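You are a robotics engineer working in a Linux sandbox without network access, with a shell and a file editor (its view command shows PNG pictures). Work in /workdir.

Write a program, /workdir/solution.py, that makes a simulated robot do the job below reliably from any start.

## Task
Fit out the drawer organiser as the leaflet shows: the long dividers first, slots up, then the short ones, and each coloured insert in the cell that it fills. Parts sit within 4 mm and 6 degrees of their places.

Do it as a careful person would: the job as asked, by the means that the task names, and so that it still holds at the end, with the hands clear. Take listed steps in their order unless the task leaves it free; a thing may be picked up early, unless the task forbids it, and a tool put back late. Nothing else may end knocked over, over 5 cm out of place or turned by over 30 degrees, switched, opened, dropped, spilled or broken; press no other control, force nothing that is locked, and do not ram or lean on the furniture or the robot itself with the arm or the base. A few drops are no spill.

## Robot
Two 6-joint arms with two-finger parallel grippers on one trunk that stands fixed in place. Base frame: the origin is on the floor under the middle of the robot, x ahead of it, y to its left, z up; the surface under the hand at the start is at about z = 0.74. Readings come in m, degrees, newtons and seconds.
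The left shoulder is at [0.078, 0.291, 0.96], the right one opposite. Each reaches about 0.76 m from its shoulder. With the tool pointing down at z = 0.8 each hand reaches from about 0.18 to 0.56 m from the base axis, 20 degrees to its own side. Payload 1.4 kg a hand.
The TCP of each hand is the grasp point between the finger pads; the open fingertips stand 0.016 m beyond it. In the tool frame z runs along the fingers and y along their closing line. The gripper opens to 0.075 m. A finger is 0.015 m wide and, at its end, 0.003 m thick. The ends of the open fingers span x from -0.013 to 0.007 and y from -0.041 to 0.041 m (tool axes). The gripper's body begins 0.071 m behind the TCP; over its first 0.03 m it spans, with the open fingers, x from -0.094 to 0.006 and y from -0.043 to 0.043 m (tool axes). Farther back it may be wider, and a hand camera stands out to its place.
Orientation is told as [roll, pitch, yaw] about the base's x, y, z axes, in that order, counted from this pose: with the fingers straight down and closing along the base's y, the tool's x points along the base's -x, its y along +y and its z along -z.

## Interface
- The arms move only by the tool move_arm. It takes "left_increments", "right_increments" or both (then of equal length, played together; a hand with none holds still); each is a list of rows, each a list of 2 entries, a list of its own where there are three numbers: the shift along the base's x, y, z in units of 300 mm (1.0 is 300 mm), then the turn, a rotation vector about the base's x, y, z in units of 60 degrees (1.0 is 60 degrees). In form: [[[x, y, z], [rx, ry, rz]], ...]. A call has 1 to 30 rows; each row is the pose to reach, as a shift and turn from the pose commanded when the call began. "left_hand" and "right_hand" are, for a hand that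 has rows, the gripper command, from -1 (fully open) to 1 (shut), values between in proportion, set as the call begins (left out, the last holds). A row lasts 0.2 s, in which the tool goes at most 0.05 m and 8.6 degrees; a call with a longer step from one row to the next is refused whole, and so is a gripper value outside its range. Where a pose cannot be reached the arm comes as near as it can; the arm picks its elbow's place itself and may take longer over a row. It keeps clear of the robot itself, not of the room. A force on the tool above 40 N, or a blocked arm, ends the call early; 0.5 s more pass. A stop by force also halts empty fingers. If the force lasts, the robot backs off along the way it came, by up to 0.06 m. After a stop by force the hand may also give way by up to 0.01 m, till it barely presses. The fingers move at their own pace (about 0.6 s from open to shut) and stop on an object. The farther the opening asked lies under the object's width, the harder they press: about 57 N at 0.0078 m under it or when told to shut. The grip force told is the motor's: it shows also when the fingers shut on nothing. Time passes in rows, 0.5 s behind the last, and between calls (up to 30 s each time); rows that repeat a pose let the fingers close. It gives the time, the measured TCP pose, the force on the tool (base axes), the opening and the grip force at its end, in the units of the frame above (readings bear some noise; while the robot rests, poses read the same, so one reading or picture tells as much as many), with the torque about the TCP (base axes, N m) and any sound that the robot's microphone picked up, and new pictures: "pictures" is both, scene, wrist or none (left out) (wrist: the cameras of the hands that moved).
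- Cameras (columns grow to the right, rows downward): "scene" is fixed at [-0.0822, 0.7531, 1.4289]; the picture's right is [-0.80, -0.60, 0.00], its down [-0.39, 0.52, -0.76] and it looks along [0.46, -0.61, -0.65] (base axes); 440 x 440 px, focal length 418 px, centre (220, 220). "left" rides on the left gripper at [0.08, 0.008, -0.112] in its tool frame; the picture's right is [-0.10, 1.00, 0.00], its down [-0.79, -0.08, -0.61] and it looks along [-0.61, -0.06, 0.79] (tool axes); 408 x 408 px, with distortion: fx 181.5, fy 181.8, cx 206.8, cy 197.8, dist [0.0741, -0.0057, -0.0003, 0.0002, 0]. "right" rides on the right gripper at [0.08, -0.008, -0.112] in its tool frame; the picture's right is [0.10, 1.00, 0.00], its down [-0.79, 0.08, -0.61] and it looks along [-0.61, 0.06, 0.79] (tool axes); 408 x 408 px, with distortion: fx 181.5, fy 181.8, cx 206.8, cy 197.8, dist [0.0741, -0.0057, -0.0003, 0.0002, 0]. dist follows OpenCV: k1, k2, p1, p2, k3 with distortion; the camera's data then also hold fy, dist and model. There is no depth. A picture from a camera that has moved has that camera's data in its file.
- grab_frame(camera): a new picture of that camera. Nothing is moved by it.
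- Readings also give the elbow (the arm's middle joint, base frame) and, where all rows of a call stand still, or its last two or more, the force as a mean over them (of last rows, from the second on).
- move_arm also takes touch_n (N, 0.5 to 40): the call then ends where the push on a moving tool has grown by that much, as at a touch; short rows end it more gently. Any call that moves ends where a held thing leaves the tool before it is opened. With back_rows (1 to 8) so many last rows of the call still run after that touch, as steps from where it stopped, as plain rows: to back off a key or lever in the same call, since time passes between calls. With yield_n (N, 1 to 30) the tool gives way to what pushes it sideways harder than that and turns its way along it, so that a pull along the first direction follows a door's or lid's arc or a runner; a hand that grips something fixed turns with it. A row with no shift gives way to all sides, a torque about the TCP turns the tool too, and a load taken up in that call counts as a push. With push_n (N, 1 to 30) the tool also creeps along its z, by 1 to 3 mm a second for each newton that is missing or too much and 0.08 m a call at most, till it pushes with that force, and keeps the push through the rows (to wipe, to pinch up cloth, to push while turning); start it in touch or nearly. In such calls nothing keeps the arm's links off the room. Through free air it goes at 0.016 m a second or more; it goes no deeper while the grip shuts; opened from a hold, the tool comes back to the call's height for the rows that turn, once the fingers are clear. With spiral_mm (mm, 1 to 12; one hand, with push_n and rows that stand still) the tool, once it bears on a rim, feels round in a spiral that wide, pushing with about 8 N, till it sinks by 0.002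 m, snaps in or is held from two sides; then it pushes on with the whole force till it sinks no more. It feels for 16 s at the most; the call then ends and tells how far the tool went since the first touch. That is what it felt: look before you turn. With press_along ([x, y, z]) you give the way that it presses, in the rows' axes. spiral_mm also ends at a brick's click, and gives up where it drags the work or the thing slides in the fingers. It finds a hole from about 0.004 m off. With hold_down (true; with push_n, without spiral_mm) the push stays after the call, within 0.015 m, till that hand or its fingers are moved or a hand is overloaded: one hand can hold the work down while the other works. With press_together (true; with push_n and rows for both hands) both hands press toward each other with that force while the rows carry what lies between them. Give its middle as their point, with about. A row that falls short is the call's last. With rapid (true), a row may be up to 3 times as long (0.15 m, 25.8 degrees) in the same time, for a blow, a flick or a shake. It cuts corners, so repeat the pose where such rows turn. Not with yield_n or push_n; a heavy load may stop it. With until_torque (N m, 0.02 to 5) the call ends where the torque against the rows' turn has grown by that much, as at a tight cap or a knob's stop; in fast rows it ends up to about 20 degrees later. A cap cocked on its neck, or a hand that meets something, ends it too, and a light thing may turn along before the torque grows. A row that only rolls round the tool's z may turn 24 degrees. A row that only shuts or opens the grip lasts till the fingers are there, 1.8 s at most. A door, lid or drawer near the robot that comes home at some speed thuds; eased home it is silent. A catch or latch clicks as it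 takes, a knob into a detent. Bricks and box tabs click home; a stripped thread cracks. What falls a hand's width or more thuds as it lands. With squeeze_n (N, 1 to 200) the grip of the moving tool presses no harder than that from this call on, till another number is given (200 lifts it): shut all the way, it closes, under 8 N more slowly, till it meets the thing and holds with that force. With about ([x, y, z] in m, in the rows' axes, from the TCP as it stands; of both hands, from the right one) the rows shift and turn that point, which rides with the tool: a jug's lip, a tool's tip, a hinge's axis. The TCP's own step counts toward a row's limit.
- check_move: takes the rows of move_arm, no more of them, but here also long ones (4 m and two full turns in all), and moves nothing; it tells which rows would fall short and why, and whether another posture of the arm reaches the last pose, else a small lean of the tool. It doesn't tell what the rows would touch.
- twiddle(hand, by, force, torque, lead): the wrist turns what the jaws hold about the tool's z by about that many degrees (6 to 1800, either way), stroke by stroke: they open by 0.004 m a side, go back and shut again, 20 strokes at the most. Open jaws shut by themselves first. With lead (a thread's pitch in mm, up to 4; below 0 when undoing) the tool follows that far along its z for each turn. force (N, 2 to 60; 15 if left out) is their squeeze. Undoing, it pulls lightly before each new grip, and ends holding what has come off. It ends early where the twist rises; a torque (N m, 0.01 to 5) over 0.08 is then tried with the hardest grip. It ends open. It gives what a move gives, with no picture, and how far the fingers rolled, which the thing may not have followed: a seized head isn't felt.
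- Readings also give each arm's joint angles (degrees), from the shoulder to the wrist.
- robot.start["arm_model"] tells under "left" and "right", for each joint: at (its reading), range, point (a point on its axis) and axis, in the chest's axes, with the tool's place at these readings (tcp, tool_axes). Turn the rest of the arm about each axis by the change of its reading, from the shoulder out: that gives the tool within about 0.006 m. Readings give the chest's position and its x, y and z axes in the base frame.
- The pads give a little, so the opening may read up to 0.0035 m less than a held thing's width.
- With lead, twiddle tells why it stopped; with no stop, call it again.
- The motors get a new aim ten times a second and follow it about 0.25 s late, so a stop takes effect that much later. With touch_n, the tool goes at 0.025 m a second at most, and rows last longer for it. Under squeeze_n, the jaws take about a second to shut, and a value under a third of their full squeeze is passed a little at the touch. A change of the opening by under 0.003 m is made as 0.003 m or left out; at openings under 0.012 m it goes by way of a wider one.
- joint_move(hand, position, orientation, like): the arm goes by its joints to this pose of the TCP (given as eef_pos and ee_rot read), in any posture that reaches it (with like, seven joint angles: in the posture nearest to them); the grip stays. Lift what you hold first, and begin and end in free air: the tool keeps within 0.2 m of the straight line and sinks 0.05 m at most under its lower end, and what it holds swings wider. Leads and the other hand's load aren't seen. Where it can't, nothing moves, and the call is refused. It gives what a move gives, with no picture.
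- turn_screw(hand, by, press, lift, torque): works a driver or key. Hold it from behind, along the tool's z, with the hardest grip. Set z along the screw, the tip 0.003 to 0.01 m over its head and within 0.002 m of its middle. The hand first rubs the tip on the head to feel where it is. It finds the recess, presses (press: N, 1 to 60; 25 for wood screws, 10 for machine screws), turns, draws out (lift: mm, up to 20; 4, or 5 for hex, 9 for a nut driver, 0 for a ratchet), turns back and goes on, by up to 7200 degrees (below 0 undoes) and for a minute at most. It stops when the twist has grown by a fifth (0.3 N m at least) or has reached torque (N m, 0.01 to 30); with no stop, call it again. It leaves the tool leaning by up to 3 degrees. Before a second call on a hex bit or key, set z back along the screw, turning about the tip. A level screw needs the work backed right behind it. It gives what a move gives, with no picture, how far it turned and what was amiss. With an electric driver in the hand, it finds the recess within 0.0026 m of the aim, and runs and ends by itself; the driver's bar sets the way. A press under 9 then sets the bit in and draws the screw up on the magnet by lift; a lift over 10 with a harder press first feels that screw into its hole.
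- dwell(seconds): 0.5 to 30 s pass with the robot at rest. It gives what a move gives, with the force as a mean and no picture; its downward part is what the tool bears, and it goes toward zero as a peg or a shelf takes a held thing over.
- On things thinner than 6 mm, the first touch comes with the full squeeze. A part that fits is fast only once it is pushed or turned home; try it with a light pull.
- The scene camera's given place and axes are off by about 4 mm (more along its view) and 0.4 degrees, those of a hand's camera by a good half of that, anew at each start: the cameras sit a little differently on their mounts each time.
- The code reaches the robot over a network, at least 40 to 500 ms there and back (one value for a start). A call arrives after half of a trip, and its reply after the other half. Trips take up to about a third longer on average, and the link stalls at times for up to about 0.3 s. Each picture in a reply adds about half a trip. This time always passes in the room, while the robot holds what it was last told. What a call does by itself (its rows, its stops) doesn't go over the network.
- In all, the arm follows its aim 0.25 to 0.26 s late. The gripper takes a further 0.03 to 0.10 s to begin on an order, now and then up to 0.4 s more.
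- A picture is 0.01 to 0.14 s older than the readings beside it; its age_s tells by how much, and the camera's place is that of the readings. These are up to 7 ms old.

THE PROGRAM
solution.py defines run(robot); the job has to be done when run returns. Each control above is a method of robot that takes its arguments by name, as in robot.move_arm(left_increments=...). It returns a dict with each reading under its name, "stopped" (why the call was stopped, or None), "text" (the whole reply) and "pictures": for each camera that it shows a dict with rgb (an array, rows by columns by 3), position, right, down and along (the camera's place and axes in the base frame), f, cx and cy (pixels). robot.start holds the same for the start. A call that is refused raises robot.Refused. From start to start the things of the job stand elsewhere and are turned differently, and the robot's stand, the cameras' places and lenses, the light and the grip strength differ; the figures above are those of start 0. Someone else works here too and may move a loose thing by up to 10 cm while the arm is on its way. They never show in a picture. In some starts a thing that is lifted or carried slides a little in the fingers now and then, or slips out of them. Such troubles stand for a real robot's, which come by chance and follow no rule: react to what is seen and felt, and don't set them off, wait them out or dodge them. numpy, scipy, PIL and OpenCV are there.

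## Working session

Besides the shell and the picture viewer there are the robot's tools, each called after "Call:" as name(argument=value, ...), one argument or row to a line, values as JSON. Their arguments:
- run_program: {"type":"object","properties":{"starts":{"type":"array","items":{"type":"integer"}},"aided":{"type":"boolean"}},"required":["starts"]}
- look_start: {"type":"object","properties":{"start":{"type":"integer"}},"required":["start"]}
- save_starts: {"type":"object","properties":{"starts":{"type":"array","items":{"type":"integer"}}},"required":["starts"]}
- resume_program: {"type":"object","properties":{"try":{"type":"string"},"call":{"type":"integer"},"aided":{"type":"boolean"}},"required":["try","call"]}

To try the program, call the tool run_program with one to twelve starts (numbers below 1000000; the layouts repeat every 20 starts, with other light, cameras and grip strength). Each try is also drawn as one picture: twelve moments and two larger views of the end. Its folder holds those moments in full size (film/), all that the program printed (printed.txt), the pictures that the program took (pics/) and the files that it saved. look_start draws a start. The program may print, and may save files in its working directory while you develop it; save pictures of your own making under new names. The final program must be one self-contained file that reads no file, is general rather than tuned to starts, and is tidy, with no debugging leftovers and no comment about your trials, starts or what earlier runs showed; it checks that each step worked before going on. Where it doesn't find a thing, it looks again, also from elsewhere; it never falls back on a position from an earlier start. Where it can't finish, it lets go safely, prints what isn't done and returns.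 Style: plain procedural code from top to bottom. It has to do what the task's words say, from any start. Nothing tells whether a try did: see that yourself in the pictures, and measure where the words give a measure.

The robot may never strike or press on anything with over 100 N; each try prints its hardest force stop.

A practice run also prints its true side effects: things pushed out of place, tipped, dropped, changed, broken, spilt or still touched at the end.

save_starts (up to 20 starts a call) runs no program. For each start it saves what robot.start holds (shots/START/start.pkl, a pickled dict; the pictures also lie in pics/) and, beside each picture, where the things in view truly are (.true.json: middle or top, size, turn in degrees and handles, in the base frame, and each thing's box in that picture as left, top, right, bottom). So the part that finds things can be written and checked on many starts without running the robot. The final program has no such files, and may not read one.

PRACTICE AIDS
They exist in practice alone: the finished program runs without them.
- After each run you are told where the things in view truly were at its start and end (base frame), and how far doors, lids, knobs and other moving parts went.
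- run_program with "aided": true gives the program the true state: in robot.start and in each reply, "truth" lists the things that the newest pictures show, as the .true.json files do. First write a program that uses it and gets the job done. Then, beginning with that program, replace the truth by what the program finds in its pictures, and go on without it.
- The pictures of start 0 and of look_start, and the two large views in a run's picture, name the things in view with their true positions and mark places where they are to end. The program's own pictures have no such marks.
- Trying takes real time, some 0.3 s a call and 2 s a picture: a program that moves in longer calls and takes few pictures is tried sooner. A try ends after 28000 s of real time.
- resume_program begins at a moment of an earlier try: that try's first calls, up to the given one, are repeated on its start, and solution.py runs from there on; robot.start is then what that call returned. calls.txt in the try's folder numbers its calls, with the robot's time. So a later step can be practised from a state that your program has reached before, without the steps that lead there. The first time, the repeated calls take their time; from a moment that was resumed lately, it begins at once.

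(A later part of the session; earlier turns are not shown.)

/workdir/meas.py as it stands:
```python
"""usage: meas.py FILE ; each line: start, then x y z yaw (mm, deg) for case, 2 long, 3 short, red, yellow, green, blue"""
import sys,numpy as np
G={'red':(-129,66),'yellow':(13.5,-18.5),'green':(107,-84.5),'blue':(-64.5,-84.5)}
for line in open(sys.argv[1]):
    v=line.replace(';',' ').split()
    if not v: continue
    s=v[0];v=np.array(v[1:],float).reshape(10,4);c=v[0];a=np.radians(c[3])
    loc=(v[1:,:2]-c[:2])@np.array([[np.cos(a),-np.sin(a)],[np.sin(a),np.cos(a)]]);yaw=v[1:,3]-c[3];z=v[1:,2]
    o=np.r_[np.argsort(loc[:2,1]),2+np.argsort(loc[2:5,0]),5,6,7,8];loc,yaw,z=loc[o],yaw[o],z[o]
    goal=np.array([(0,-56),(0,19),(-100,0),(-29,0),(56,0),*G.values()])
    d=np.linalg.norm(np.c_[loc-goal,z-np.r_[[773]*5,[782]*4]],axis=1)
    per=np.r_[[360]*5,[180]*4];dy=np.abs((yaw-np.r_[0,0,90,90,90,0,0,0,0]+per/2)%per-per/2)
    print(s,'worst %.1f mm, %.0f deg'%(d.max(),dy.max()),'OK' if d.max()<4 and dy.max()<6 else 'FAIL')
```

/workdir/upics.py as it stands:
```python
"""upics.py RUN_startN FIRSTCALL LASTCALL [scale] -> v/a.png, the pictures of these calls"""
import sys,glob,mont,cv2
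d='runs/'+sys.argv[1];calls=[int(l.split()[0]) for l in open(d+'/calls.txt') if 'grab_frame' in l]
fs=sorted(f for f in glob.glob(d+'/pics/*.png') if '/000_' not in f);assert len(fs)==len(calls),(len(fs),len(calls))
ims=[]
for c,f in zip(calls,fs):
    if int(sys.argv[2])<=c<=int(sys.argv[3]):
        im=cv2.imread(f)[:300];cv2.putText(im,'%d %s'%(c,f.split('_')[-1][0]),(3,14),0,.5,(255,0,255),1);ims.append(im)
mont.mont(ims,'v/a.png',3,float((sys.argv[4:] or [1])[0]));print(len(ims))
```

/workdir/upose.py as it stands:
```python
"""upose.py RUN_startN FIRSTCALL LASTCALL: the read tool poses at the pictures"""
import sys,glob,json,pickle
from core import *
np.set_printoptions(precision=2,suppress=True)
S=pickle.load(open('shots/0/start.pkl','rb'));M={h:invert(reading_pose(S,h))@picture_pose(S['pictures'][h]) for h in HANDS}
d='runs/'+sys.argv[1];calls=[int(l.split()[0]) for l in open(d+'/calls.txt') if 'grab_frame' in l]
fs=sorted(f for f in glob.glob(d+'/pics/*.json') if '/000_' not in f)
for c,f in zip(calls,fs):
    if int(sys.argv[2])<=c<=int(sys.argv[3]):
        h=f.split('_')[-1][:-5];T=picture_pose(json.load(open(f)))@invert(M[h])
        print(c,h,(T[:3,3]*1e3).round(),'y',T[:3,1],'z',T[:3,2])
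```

Call:
run_program(
  starts=[170,171,172,173,174,175,176,177,178,179],
)

```text
start 170: the program ran to its end; ended at 859 s after 536 calls; force stops 0; side effects: none; picture: runs/040_start170/film.png
truly, at the start (base frame, m): bamboo case middle [0.556, -0.174, 0.769], turned -4.0 degrees; long divider middle [0.567, 0.313, 0.774], turned -8.0 degrees; long divider middle [0.561, 0.265, 0.774], turned 172.0 degrees; short divider middle [0.554, 0.218, 0.774], turned -8.0 degrees; short divider middle [0.548, 0.17, 0.774], turned -8.0 degrees; short divider middle [0.542, 0.122, 0.774], turned 172.0 degrees; red insert middle [0.534, -0.368, 0.783], turned -98.0 degrees; yellow insert middle [0.671, -0.522, 0.783], turned 144.0 degrees; green insert middle [0.557, -0.542, 0.783], turned -49.0 degrees; blue insert middle [0.672, -0.379, 0.783], turned -25.0 degrees; divider board middle [0.554, 0.218, 0.752], turned -98.0 degrees; bin board middle [0.581, -0.445, 0.744], turned -89.0 degrees
truly, at the end (base frame, m): bamboo case middle [0.549, -0.165, 0.769], turned -7.0 degrees; long divider middle [0.551, -0.146, 0.773], turned -7.0 degrees; long divider middle [0.542, -0.221, 0.773], turned -7.0 degrees; short divider middle [0.604, -0.172, 0.773], turned 83.0 degrees; short divider middle [0.45, -0.153, 0.773], turned 83.0 degrees; short divider middle [0.52, -0.161, 0.773], turned 83.0 degrees; red insert middle [0.43, -0.084, 0.782], turned -8.0 degrees; yellow insert middle [0.559, -0.185, 0.782], turned 172.0 degrees; green insert middle [0.644, -0.261, 0.782], turned -7.0 degrees; blue insert middle [0.474, -0.242, 0.782], turned -6.0 degrees; divider board middle [0.555, 0.217, 0.752], turned -98.0 degrees; bin board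 middle [0.581, -0.445, 0.744], turned -89.0 degrees

start 171: the program ran to its end; ended at 663 s after 373 calls; force stops 0; side effects: none; picture: runs/040_start171/film.png
truly, at the start (base frame, m): bamboo case middle [0.404, -0.096, 0.769], turned -178.0 degrees; long divider middle [0.436, 0.331, 0.774], turned -2.0 degrees; long divider middle [0.434, 0.283, 0.774], turned 178.0 degrees; short divider middle [0.433, 0.235, 0.774], turned -2.0 degrees; short divider middle [0.432, 0.187, 0.774], turned -2.0 degrees; short divider middle [0.43, 0.139, 0.774], turned 178.0 degrees; red insert middle [0.304, -0.326, 0.783], turned -140.0 degrees; yellow insert middle [0.498, -0.529, 0.783], turned 62.0 degrees; green insert middle [0.317, -0.504, 0.783], turned 29.0 degrees; blue insert middle [0.51, -0.416, 0.783], turned 175.0 degrees; divider board middle [0.433, 0.235, 0.752], turned -92.0 degrees; bin board middle [0.406, -0.419, 0.744], turned -107.0 degrees
truly, at the end (base frame, m): bamboo case middle [0.404, -0.096, 0.769], turned -178.0 degrees; long divider middle [0.405, -0.115, 0.773], turned -178.0 degrees; long divider middle [0.402, -0.041, 0.773], turned -178.0 degrees; short divider middle [0.348, -0.099, 0.773], turned -88.0 degrees; short divider middle [0.433, -0.095, 0.773], turned -88.0 degrees; short divider middle [0.504, -0.092, 0.773], turned -88.0 degrees; red insert middle [0.536, -0.157, 0.782], turned -179.0 degrees; yellow insert middle [0.391, -0.078, 0.782], turned -178.0 degrees; green insert middle [0.294, -0.018, 0.782], turned 2.0 degrees; blue insert middle [0.464, -0.01, 0.782], turned -177.0 degrees; divider board middle [0.433, 0.235, 0.752], turned -92.0 degrees; bin board middle [0.406,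 -0.419, 0.744], turned -107.0 degrees; leaflet middle [0.718, -0.09, 0.873], turned -90.0 degrees

start 172: the program ran to its end; ended at 1025 s after 526 calls; force stops 0; side effects: none; picture: runs/040_start172/film.png
truly, at the start (base frame, m): bamboo case middle [0.504, -0.036, 0.769], turned -93.0 degrees; long divider middle [0.481, 0.384, 0.774], turned -1.0 degrees; long divider middle [0.48, 0.336, 0.774], turned 179.0 degrees; short divider middle [0.479, 0.288, 0.774], turned -1.0 degrees; short divider middle [0.478, 0.24, 0.774], turned -1.0 degrees; short divider middle [0.477, 0.192, 0.774], turned 179.0 degrees; red insert middle [0.403, -0.299, 0.783], turned -136.0 degrees; yellow insert middle [0.473, -0.479, 0.783], turned 3.0 degrees; green insert middle [0.338, -0.402, 0.783], turned 10.0 degrees; blue insert middle [0.585, -0.397, 0.78], turned -94.0 degrees; bin board middle [0.442, -0.385, 0.744], turned -87.0 degrees; divider board middle [0.479, 0.288, 0.752], turned -91.0 degrees; leaflet middle [0.764, -0.081, 0.873], turned -91.0 degrees
truly, at the end (base frame, m): bamboo case middle [0.499, -0.037, 0.769], turned -94.0 degrees; long divider middle [0.443, -0.033, 0.773], turned -94.0 degrees; long divider middle [0.518, -0.038, 0.773], turned -94.0 degrees; short divider middle [0.506, 0.063, 0.773], turned -5.0 degrees; short divider middle [0.501, -0.008, 0.773], turned -4.0 degrees; short divider middle [0.494, -0.093, 0.773], turned -4.0 degrees; red insert middle [0.573, 0.087, 0.782], turned -94.0 degrees; yellow insert middle [0.478, -0.05, 0.782], turned 85.0 degrees; green insert middle [0.406, -0.137, 0.782], turned 85.0 degrees; blue insert middle [0.42, 0.033, 0.782], turned 86.0 degrees; divider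 board middle [0.479, 0.288, 0.752], turned -91.0 degrees; bin board middle [0.442, -0.385, 0.744], turned -87.0 degrees

start 173: the program ran to its end; ended at 756 s after 467 calls; force stops 0; side effects: none; picture: runs/040_start173/film.png
truly, at the start (base frame, m): bamboo case middle [0.478, -0.021, 0.769], turned -87.0 degrees; long divider middle [0.419, 0.41, 0.774], turned -2.0 degrees; long divider middle [0.418, 0.362, 0.774], turned 178.0 degrees; short divider middle [0.416, 0.314, 0.774], turned -2.0 degrees; short divider middle [0.415, 0.266, 0.774], turned -2.0 degrees; short divider middle [0.414, 0.218, 0.774], turned 178.0 degrees; red insert middle [0.296, -0.269, 0.781], turned 18.0 degrees; yellow insert middle [0.477, -0.391, 0.783], turned -58.0 degrees; green insert middle [0.342, -0.448, 0.783], turned 100.0 degrees; blue insert middle [0.453, -0.255, 0.783], turned 100.0 degrees; divider board middle [0.416, 0.314, 0.752], turned -92.0 degrees; bin board middle [0.428, -0.351, 0.744], turned -94.0 degrees
truly, at the end (base frame, m): bamboo case middle [0.478, -0.021, 0.769], turned -87.0 degrees; long divider middle [0.422, -0.024, 0.773], turned -87.0 degrees; long divider middle [0.497, -0.02, 0.773], turned -87.0 degrees; short divider middle [0.473, 0.079, 0.773], turned 3.0 degrees; short divider middle [0.477, 0.008, 0.773], turned 3.0 degrees; short divider middle [0.481, -0.077, 0.773], turned 3.0 degrees; red insert middle [0.537, 0.111, 0.782], turned 92.0 degrees; yellow insert middle [0.459, -0.037, 0.782], turned 93.0 degrees; green insert middle [0.399, -0.132, 0.782], turned -88.0 degrees; blue insert middle [0.391, 0.039, 0.782], turned -87.0 degrees; divider board middle [0.416, 0.314, 0.752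], turned -92.0 degrees; bin board middle [0.428, -0.351, 0.744], turned -94.0 degrees

start 174: the program ran to its end; ended at 877 s after 569 calls; force stops 0; side effects: none; picture: runs/040_start174/film.png
truly, at the start (base frame, m): bamboo case middle [0.534, 0.069, 0.769], turned -92.0 degrees; long divider middle [0.482, 0.508, 0.774], turned 0.0 degrees; long divider middle [0.481, 0.46, 0.774], turned 180.0 degrees; short divider middle [0.481, 0.412, 0.774], turned 0.0 degrees; short divider middle [0.481, 0.364, 0.774], turned 0.0 degrees; short divider middle [0.481, 0.316, 0.774], turned 180.0 degrees; red insert middle [0.401, -0.168, 0.783], turned 22.0 degrees; yellow insert middle [0.578, -0.376, 0.782], turned -119.0 degrees; green insert middle [0.651, -0.162, 0.781], turned -162.0 degrees; blue insert middle [0.494, -0.158, 0.783], turned 174.0 degrees; divider board middle [0.481, 0.412, 0.752], turned -90.0 degrees; bin board middle [0.503, -0.242, 0.744], turned -96.0 degrees
truly, at the end (base frame, m): bamboo case middle [0.534, 0.069, 0.769], turned -92.0 degrees; long divider middle [0.553, 0.069, 0.773], turned -92.0 degrees; long divider middle [0.478, 0.071, 0.773], turned -92.0 degrees; short divider middle [0.535, 0.099, 0.773], turned -2.0 degrees; short divider middle [0.538, 0.17, 0.773], turned -2.0 degrees; short divider middle [0.533, 0.013, 0.773], turned -2.0 degrees; red insert middle [0.604, 0.195, 0.782], turned 88.0 degrees; yellow insert middle [0.514, 0.058, 0.782], turned -92.0 degrees; green insert middle [0.446, -0.036, 0.782], turned -92.0 degrees; blue insert middle [0.452, 0.137, 0.782], turned -92.0 degrees; bin board middle [0.503, -0.242, 0.744], turned -96.0 degrees; divider board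 middle [0.481, 0.412, 0.752], turned -90.0 degrees

start 175: the program ran to its end; ended at 693 s after 441 calls; force stops 0; side effects: none; picture: runs/040_start175/film.png
truly, at the start (base frame, m): bamboo case middle [0.507, -0.033, 0.769], turned -82.0 degrees; long divider middle [0.533, 0.397, 0.774], turned 1.0 degrees; long divider middle [0.533, 0.349, 0.774], turned -179.0 degrees; short divider middle [0.534, 0.301, 0.774], turned 1.0 degrees; short divider middle [0.535, 0.253, 0.774], turned 1.0 degrees; short divider middle [0.536, 0.206, 0.774], turned -179.0 degrees; red insert middle [0.391, -0.291, 0.783], turned -126.0 degrees; yellow insert middle [0.621, -0.46, 0.781], turned -99.0 degrees; green insert middle [0.403, -0.44, 0.783], turned 7.0 degrees; blue insert middle [0.557, -0.286, 0.783], turned -30.0 degrees; bin board middle [0.499, -0.371, 0.744], turned -102.0 degrees; divider board middle [0.534, 0.301, 0.752], turned -89.0 degrees
truly, at the end (base frame, m): bamboo case middle [0.507, -0.033, 0.769], turned -82.0 degrees; long divider middle [0.526, -0.031, 0.773], turned -82.0 degrees; long divider middle [0.451, -0.041, 0.773], turned -82.0 degrees; short divider middle [0.493, 0.065, 0.773], turned 8.0 degrees; short divider middle [0.503, -0.005, 0.773], turned 8.0 degrees; short divider middle [0.515, -0.089, 0.773], turned 8.0 degrees; red insert middle [0.553, 0.103, 0.782], turned -82.0 degrees; yellow insert middle [0.49, -0.051, 0.782], turned -82.0 degrees; green insert middle [0.44, -0.151, 0.782], turned 98.0 degrees; blue insert middle [0.414, 0.018, 0.782], turned 98.0 degrees; bin board middle [0.499, -0.371, 0.744], turned -102.0 degrees; divider board middle [0.534, 0.302, 0.752], turned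 -89.0 degrees

start 176: the program ran to its end; ended at 790 s after 507 calls; force stops 0; side effects: none; picture: runs/040_start176/film.png
truly, at the start (base frame, m): bamboo case middle [0.451, -0.124, 0.769], turned -88.0 degrees; long divider middle [0.455, 0.302, 0.774], turned -2.0 degrees; long divider middle [0.454, 0.254, 0.774], turned 178.0 degrees; short divider middle [0.453, 0.206, 0.774], turned -2.0 degrees; short divider middle [0.451, 0.158, 0.774], turned -2.0 degrees; short divider middle [0.45, 0.11, 0.774], turned 178.0 degrees; red insert middle [0.467, -0.395, 0.783], turned -41.0 degrees; yellow insert middle [0.557, -0.565, 0.783], turned 138.0 degrees; green insert middle [0.442, -0.518, 0.783], turned -125.0 degrees; blue insert middle [0.589, -0.37, 0.783], turned 25.0 degrees; divider board middle [0.453, 0.206, 0.752], turned -92.0 degrees; bin board middle [0.469, -0.45, 0.744], turned -100.0 degrees
truly, at the end (base frame, m): bamboo case middle [0.451, -0.125, 0.769], turned -88.0 degrees; long divider middle [0.47, -0.124, 0.773], turned -88.0 degrees; long divider middle [0.395, -0.126, 0.773], turned -88.0 degrees; short divider middle [0.448, -0.025, 0.773], turned 2.0 degrees; short divider middle [0.45, -0.096, 0.773], turned 2.0 degrees; short divider middle [0.453, -0.181, 0.773], turned 2.0 degrees; red insert middle [0.513, 0.007, 0.782], turned -89.0 degrees; yellow insert middle [0.434, -0.14, 0.782], turned -89.0 degrees; green insert middle [0.369, -0.234, 0.782], turned 92.0 degrees; blue insert middle [0.365, -0.063, 0.782], turned 91.0 degrees; divider board middle [0.453, 0.207, 0.752], turned -92.0 degrees; bin board middle [0.469, -0.45, 0.744], turned -100.0 degrees

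start 177: the program ran to its end; ended at 753 s after 491 calls; force stops 0; side effects: none; picture: runs/040_start177/film.png
truly, at the start (base frame, m): bamboo case middle [0.574, 0.077, 0.769], turned -91.0 degrees; long divider middle [0.504, 0.502, 0.774], turned 2.0 degrees; long divider middle [0.506, 0.454, 0.774], turned -178.0 degrees; short divider middle [0.508, 0.406, 0.774], turned 2.0 degrees; short divider middle [0.511, 0.358, 0.774], turned 2.0 degrees; short divider middle [0.513, 0.31, 0.774], turned -178.0 degrees; red insert middle [0.409, -0.159, 0.783], turned 113.0 degrees; yellow insert middle [0.632, -0.328, 0.783], turned -160.0 degrees; green insert middle [0.611, -0.174, 0.783], turned -157.0 degrees; blue insert middle [0.541, -0.335, 0.783], turned 100.0 degrees; bin board middle [0.503, -0.245, 0.744], turned -80.0 degrees; divider board middle [0.508, 0.406, 0.752], turned -88.0 degrees
truly, at the end (base frame, m): bamboo case middle [0.574, 0.079, 0.769], turned -91.0 degrees; long divider middle [0.593, 0.079, 0.773], turned -91.0 degrees; long divider middle [0.518, 0.079, 0.773], turned -90.0 degrees; short divider middle [0.574, 0.108, 0.773], turned -1.0 degrees; short divider middle [0.575, 0.179, 0.773], turned 0.0 degrees; short divider middle [0.573, 0.023, 0.773], turned 0.0 degrees; red insert middle [0.64, 0.207, 0.782], turned 91.0 degrees; yellow insert middle [0.554, 0.067, 0.782], turned -90.0 degrees; green insert middle [0.489, -0.028, 0.782], turned -91.0 degrees; blue insert middle [0.491, 0.143, 0.782], turned -91.0 degrees; bin board middle [0.503, -0.245, 0.744], turned -80.0 degrees; divider board middle [0.509, 0.406, 0.752], turned -87.0 degrees

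start 178: the program ran to its end; ended at 788 s after 488 calls; force stops 0; side effects: none; picture: runs/040_start178/film.png
truly, at the start (base frame, m): bamboo case middle [0.426, 0.031, 0.769], turned -90.0 degrees; long divider middle [0.428, 0.456, 0.774], turned -3.0 degrees; long divider middle [0.425, 0.408, 0.774], turned 177.0 degrees; short divider middle [0.422, 0.36, 0.774], turned -3.0 degrees; short divider middle [0.419, 0.312, 0.774], turned -3.0 degrees; short divider middle [0.416, 0.264, 0.774], turned 177.0 degrees; red insert middle [0.321, -0.243, 0.783], turned -93.0 degrees; yellow insert middle [0.474, -0.349, 0.783], turned -111.0 degrees; green insert middle [0.296, -0.431, 0.781], turned -107.0 degrees; blue insert middle [0.485, -0.222, 0.783], turned -31.0 degrees; divider board middle [0.422, 0.36, 0.752], turned -93.0 degrees; bin board middle [0.377, -0.306, 0.744], turned -93.0 degrees; leaflet middle [0.687, -0.011, 0.873], turned -82.0 degrees
truly, at the end (base frame, m): bamboo case middle [0.419, 0.035, 0.769], turned -90.0 degrees; long divider middle [0.363, 0.035, 0.773], turned -90.0 degrees; long divider middle [0.438, 0.035, 0.773], turned -90.0 degrees; short divider middle [0.419, 0.064, 0.773], turned 0.0 degrees; short divider middle [0.419, 0.134, 0.773], turned 0.0 degrees; short divider middle [0.419, -0.022, 0.773], turned 0.0 degrees; red insert middle [0.484, 0.164, 0.782], turned -90.0 degrees; yellow insert middle [0.401, 0.022, 0.782], turned -90.0 degrees; green insert middle [0.334, -0.073, 0.782], turned 89.0 degrees; blue insert middle [0.335, 0.1, 0.782], turned 91.0 degrees; bin board middle [0.377, -0.306, 0.744], turned -93.0 degrees; divider board middle [0.422, 0.36, 0.752],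 turned -94.0 degrees
the green part is not where it should be

start 179: the program ran to its end; ended at 1120 s after 654 calls; force stops 0; side effects: none; picture: runs/040_start179/film.png
truly, at the start (base frame, m): bamboo case middle [0.498, -0.037, 0.769], turned 81.0 degrees; long divider middle [0.451, 0.401, 0.774], turned 6.0 degrees; long divider middle [0.456, 0.353, 0.774], turned -174.0 degrees; short divider middle [0.461, 0.306, 0.774], turned 6.0 degrees; short divider middle [0.466, 0.258, 0.774], turned 6.0 degrees; short divider middle [0.471, 0.21, 0.774], turned -174.0 degrees; red insert middle [0.454, -0.288, 0.783], turned 172.0 degrees; yellow insert middle [0.565, -0.428, 0.783], turned -160.0 degrees; green insert middle [0.402, -0.489, 0.782], turned -44.0 degrees; blue insert middle [0.549, -0.313, 0.783], turned -117.0 degrees; divider board middle [0.461, 0.306, 0.752], turned -84.0 degrees; bin board middle [0.455, -0.369, 0.744], turned -94.0 degrees
truly, at the end (base frame, m): bamboo case middle [0.487, -0.033, 0.769], turned 83.0 degrees; long divider middle [0.543, -0.04, 0.773], turned 83.0 degrees; long divider middle [0.468, -0.03, 0.773], turned 83.0 degrees; short divider middle [0.483, -0.062, 0.773], turned 173.0 degrees; short divider middle [0.475, -0.132, 0.773], turned 173.0 degrees; short divider middle [0.494, 0.023, 0.773], turned 173.0 degrees; red insert middle [0.404, -0.151, 0.782], turned -97.0 degrees; yellow insert middle [0.507, -0.022, 0.782], turned -97.0 degrees; green insert middle [0.584, 0.064, 0.782], turned 82.0 degrees; blue insert middle [0.564, -0.107, 0.782], turned -97.0 degrees; divider board middle [0.461, 0.306, 0.752], turned -84.0 degrees; bin board middle [0.455,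 -0.369, 0.744], turned -94.0 degrees
the case part is not where it should be
```

```bash
cd /workdir && cmp solution.py final_v3.py && cat > end040.txt <<'EOF'
170 549 -165 769 -7; 551 -146 773 -7; 542 -221 773 -7; 604 -172 773 83; 450 -153 773 83; 520 -161 773 83; 430 -84 782 -8; 559 -185 782 172; 644 -261 782 -7; 474 -242 782 -6
171 404 -96 769 -178; 405 -115 773 -178; 402 -41 773 -178; 348 -99 773 -88; 433 -95 773 -88; 504 -92 773 -88; 536 -157 782 -179; 391 -78 782 -178; 294 -18 782 2; 464 -10 782 -177
172 499 -37 769 -94; 443 -33 773 -94; 518 -38 773 -94; 506 63 773 -5; 501 -8 773 -4; 494 -93 773 -4; 573 87 782 -94; 478 -50 782 85; 406 -137 782 85; 420 33 782 86
173 478 -21 769 -87; 422 -24 773 -87; 497 -20 773 -87; 473 79 773 3; 477 8 773 3; 481 -77 773 3; 537 111 782 92; 459 -37 782 93; 399 -132 782 -88; 391 39 782 -87
174 534 69 769 -92; 553 69 773 -92; 478 71 773 -92; 535 99 773 -2; 538 170 773 -2; 533 13 773 -2; 604 195 782 88; 514 58 782 -92; 446 -36 782 -92; 452 137 782 -92
175 507 -33 769 -82; 526 -31 773 -82; 451 -41 773 -82; 493 65 773 8; 503 -5 773 8; 515 -89 773 8; 553 103 782 -82; 490 -51 782 -82; 440 -151 782 98; 414 18 782 98
176 451 -125 769 -88; 470 -124 773 -88; 395 -126 773 -88; 448 -25 773 2; 450 -96 773 2; 453 -181 773 2; 513 7 782 -89; 434 -140 782 -89; 369 -234 782 92; 365 -63 782 91
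177 574 79 769 -91; 593 79 773 -91; 518 79 773 -90; 574 108 773 -1; 575 179 773 0; 573 23 773 0; 640 207 782 91; 554 67 782 -90; 489 -28 782 -91; 491 143 782 -91
178 419 35 769 -90; 363 35 773 -90; 438 35 773 -90; 419 64 773 0; 419 134 773 0; 419 -22 773 0; 484 164 782 -90; 401 22 782 -90; 334 -73 782 89; 335 100 782 91
179 487 -33 769 83; 543 -40 773 83; 468 -30 773 83; 483 -62 773 173; 475 -132 773 173; 494 23 773 173; 404 -151 782 -97; 507 -22 782 -97; 584 64 782 82; 564 -107 782 -97
EOF
python3 meas.py end040.txt; for s in 178 179; do echo == $s; grep joint_move runs/040_start$s/calls.txt | tr '\n' ';'; echo; done; cat m2.txt m3.txt | wc -l; grep -h -E 'FAIL|\[' m2.txt m3.txt | cut -c1-400; ls runs | tail -22 | tr '\n' ' '
```

```text
170 worst 1.3 mm, 1 deg OK
171 worst 2.7 mm, 1 deg OK
172 worst 1.8 mm, 1 deg OK
173 worst 2.0 mm, 1 deg OK
174 worst 2.1 mm, 0 deg OK
175 worst 2.1 mm, 0 deg OK
176 worst 1.6 mm, 1 deg OK
177 worst 2.2 mm, 2 deg OK
178 worst 1.1 mm, 1 deg OK
179 worst 2.7 mm, 1 deg OK
== 178
3 3.9 s joint_move;6 8.5 s joint_move;446 697.2 s joint_move;449 704.1 s joint_move;485 785.6 s joint_move;488 788.4 s joint_move;
== 179
3 4.5 s joint_move;6 9.0 s joint_move;418 732.3 s joint_move;420 735.2 s joint_move;651 1116.8 s joint_move;654 1119.7 s joint_move;
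120
037_start5 037_start9 038_start160 038_start161 038_start162 038_start163 038_start164 038_start165 038_start166 038_start167 038_start168 038_start169 040_start170 040_start171 040_start172 040_start173 040_start174 040_start175 040_start176 040_start177 040_start178 040_start179 
```

View /workdir/runs/040_start179/film.png

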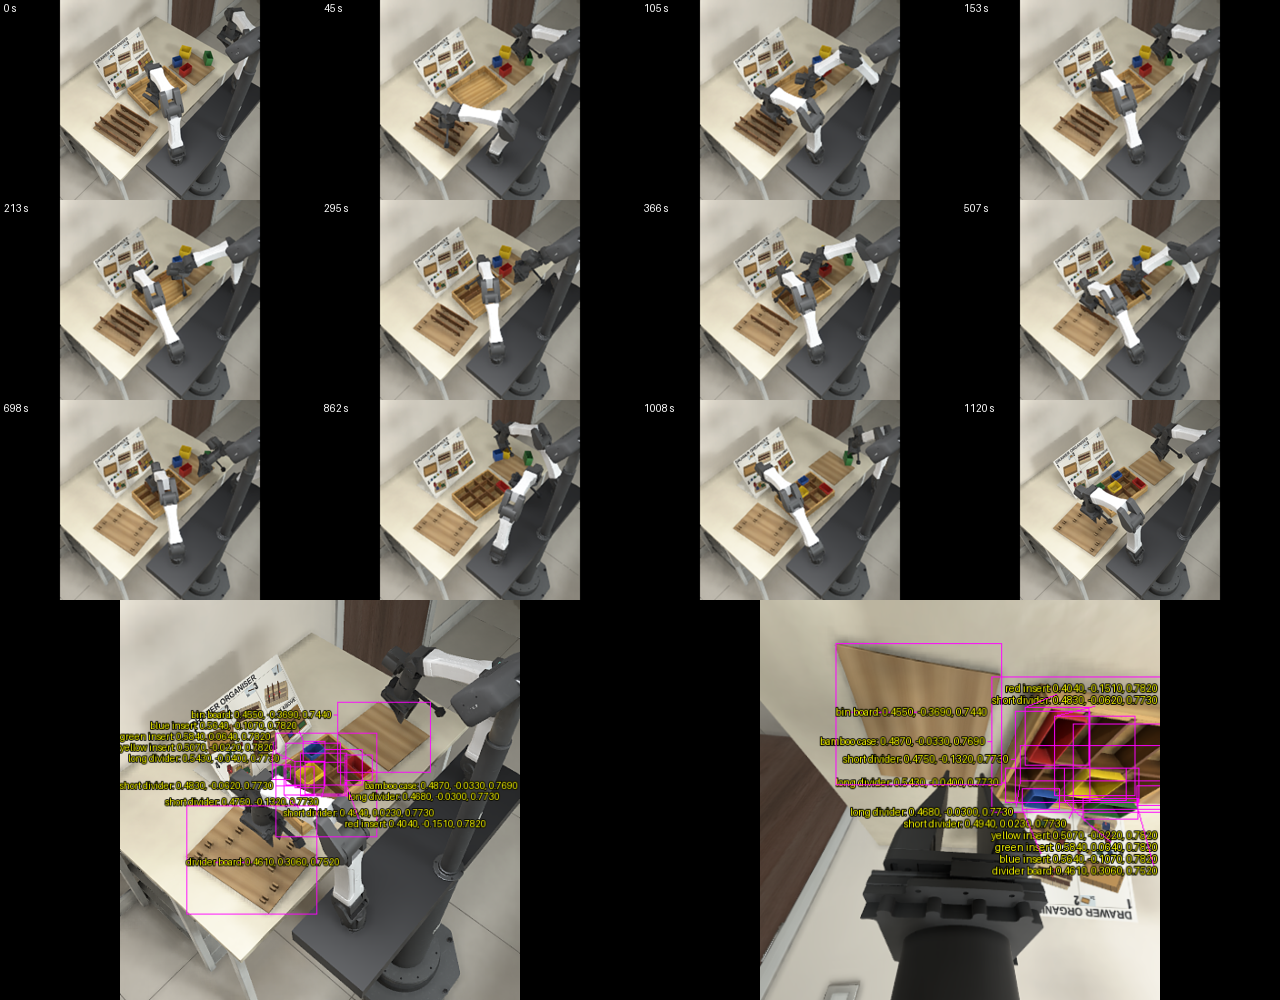

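```bash
cd /workdir && python3 upics.py 040_start178 432 458 0.6 && cp v/a.png v/b.png && python3 upics.py 040_start179 402 424 0.6; python3 upose.py 040_start179 380 424 | cut -c1-32 | tr '\n' ';'; echo; python3 upose.py 040_start178 428 460 | cut -c1-32 | tr '\n' ';'
```

```text
7
8
382 left [495.   1. 832.] y [0.1;383 right [ 308. -101.  944.] y ;386 right [ 275. -173.  977.] y ;389 left [480.   3. 849.] y [0.2;390 right [ 275. -173.  977.] y ;393 left [482.   6. 841.] y [0.1;394 right [ 275. -173.  977.] y ;396 left [482.   5. 838.] y [0.1;397 right [ 274. -173.  976.] y ;400 left [481.   4. 827.] y [0.1;401 right [ 274. -174.  976.] y ;404 left [481.   5. 820.] y [0.1;405 right [ 274. -174.  976.] y ;409 left [480.   4. 814.] y [0.1;410 right [ 274. -174.  976.] y ;414 left [474.   6. 835.] y [0.1;415 right [ 274. -174.  976.] y ;422 left [382. 290. 977.] y [-0.;424 left [333.  94. 981.] y [ 0.;
430 right [300. -78. 846.] y [-1;431 left [236.  38. 948.] y [ 0.;434 right [301. -75. 814.] y [-1;435 left [236.  38. 948.] y [ 0.;443 left [343. 301. 964.] y [-0.;451 left [300. 237. 979.] y [ 0.;453 left [327. 491. 928.] y [0.6;455 right [305. -77. 917.] y [ 0;457 right [ 264. -172.  878.] y ;459 right [ 273. -128.  917.] y ;
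```

View /workdir/v/b.png

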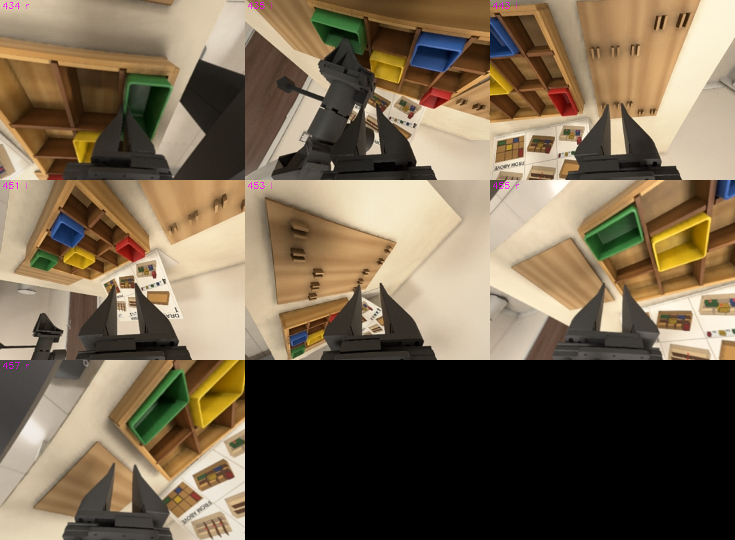

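View /workdir/v/a.png

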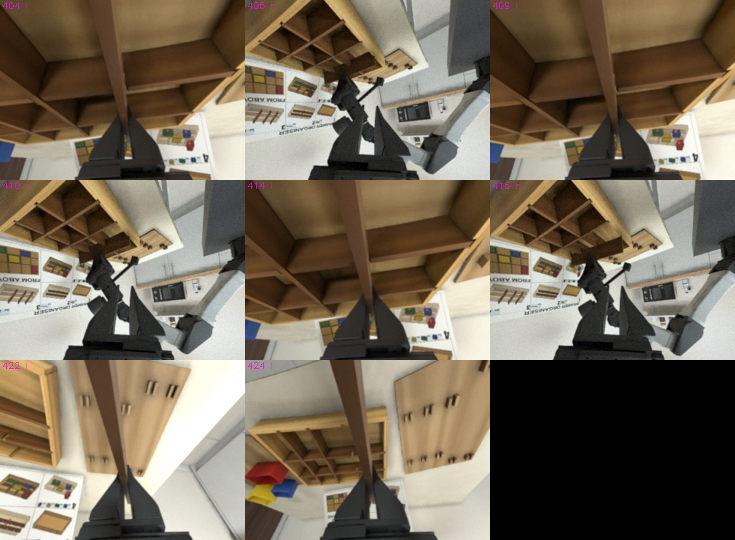

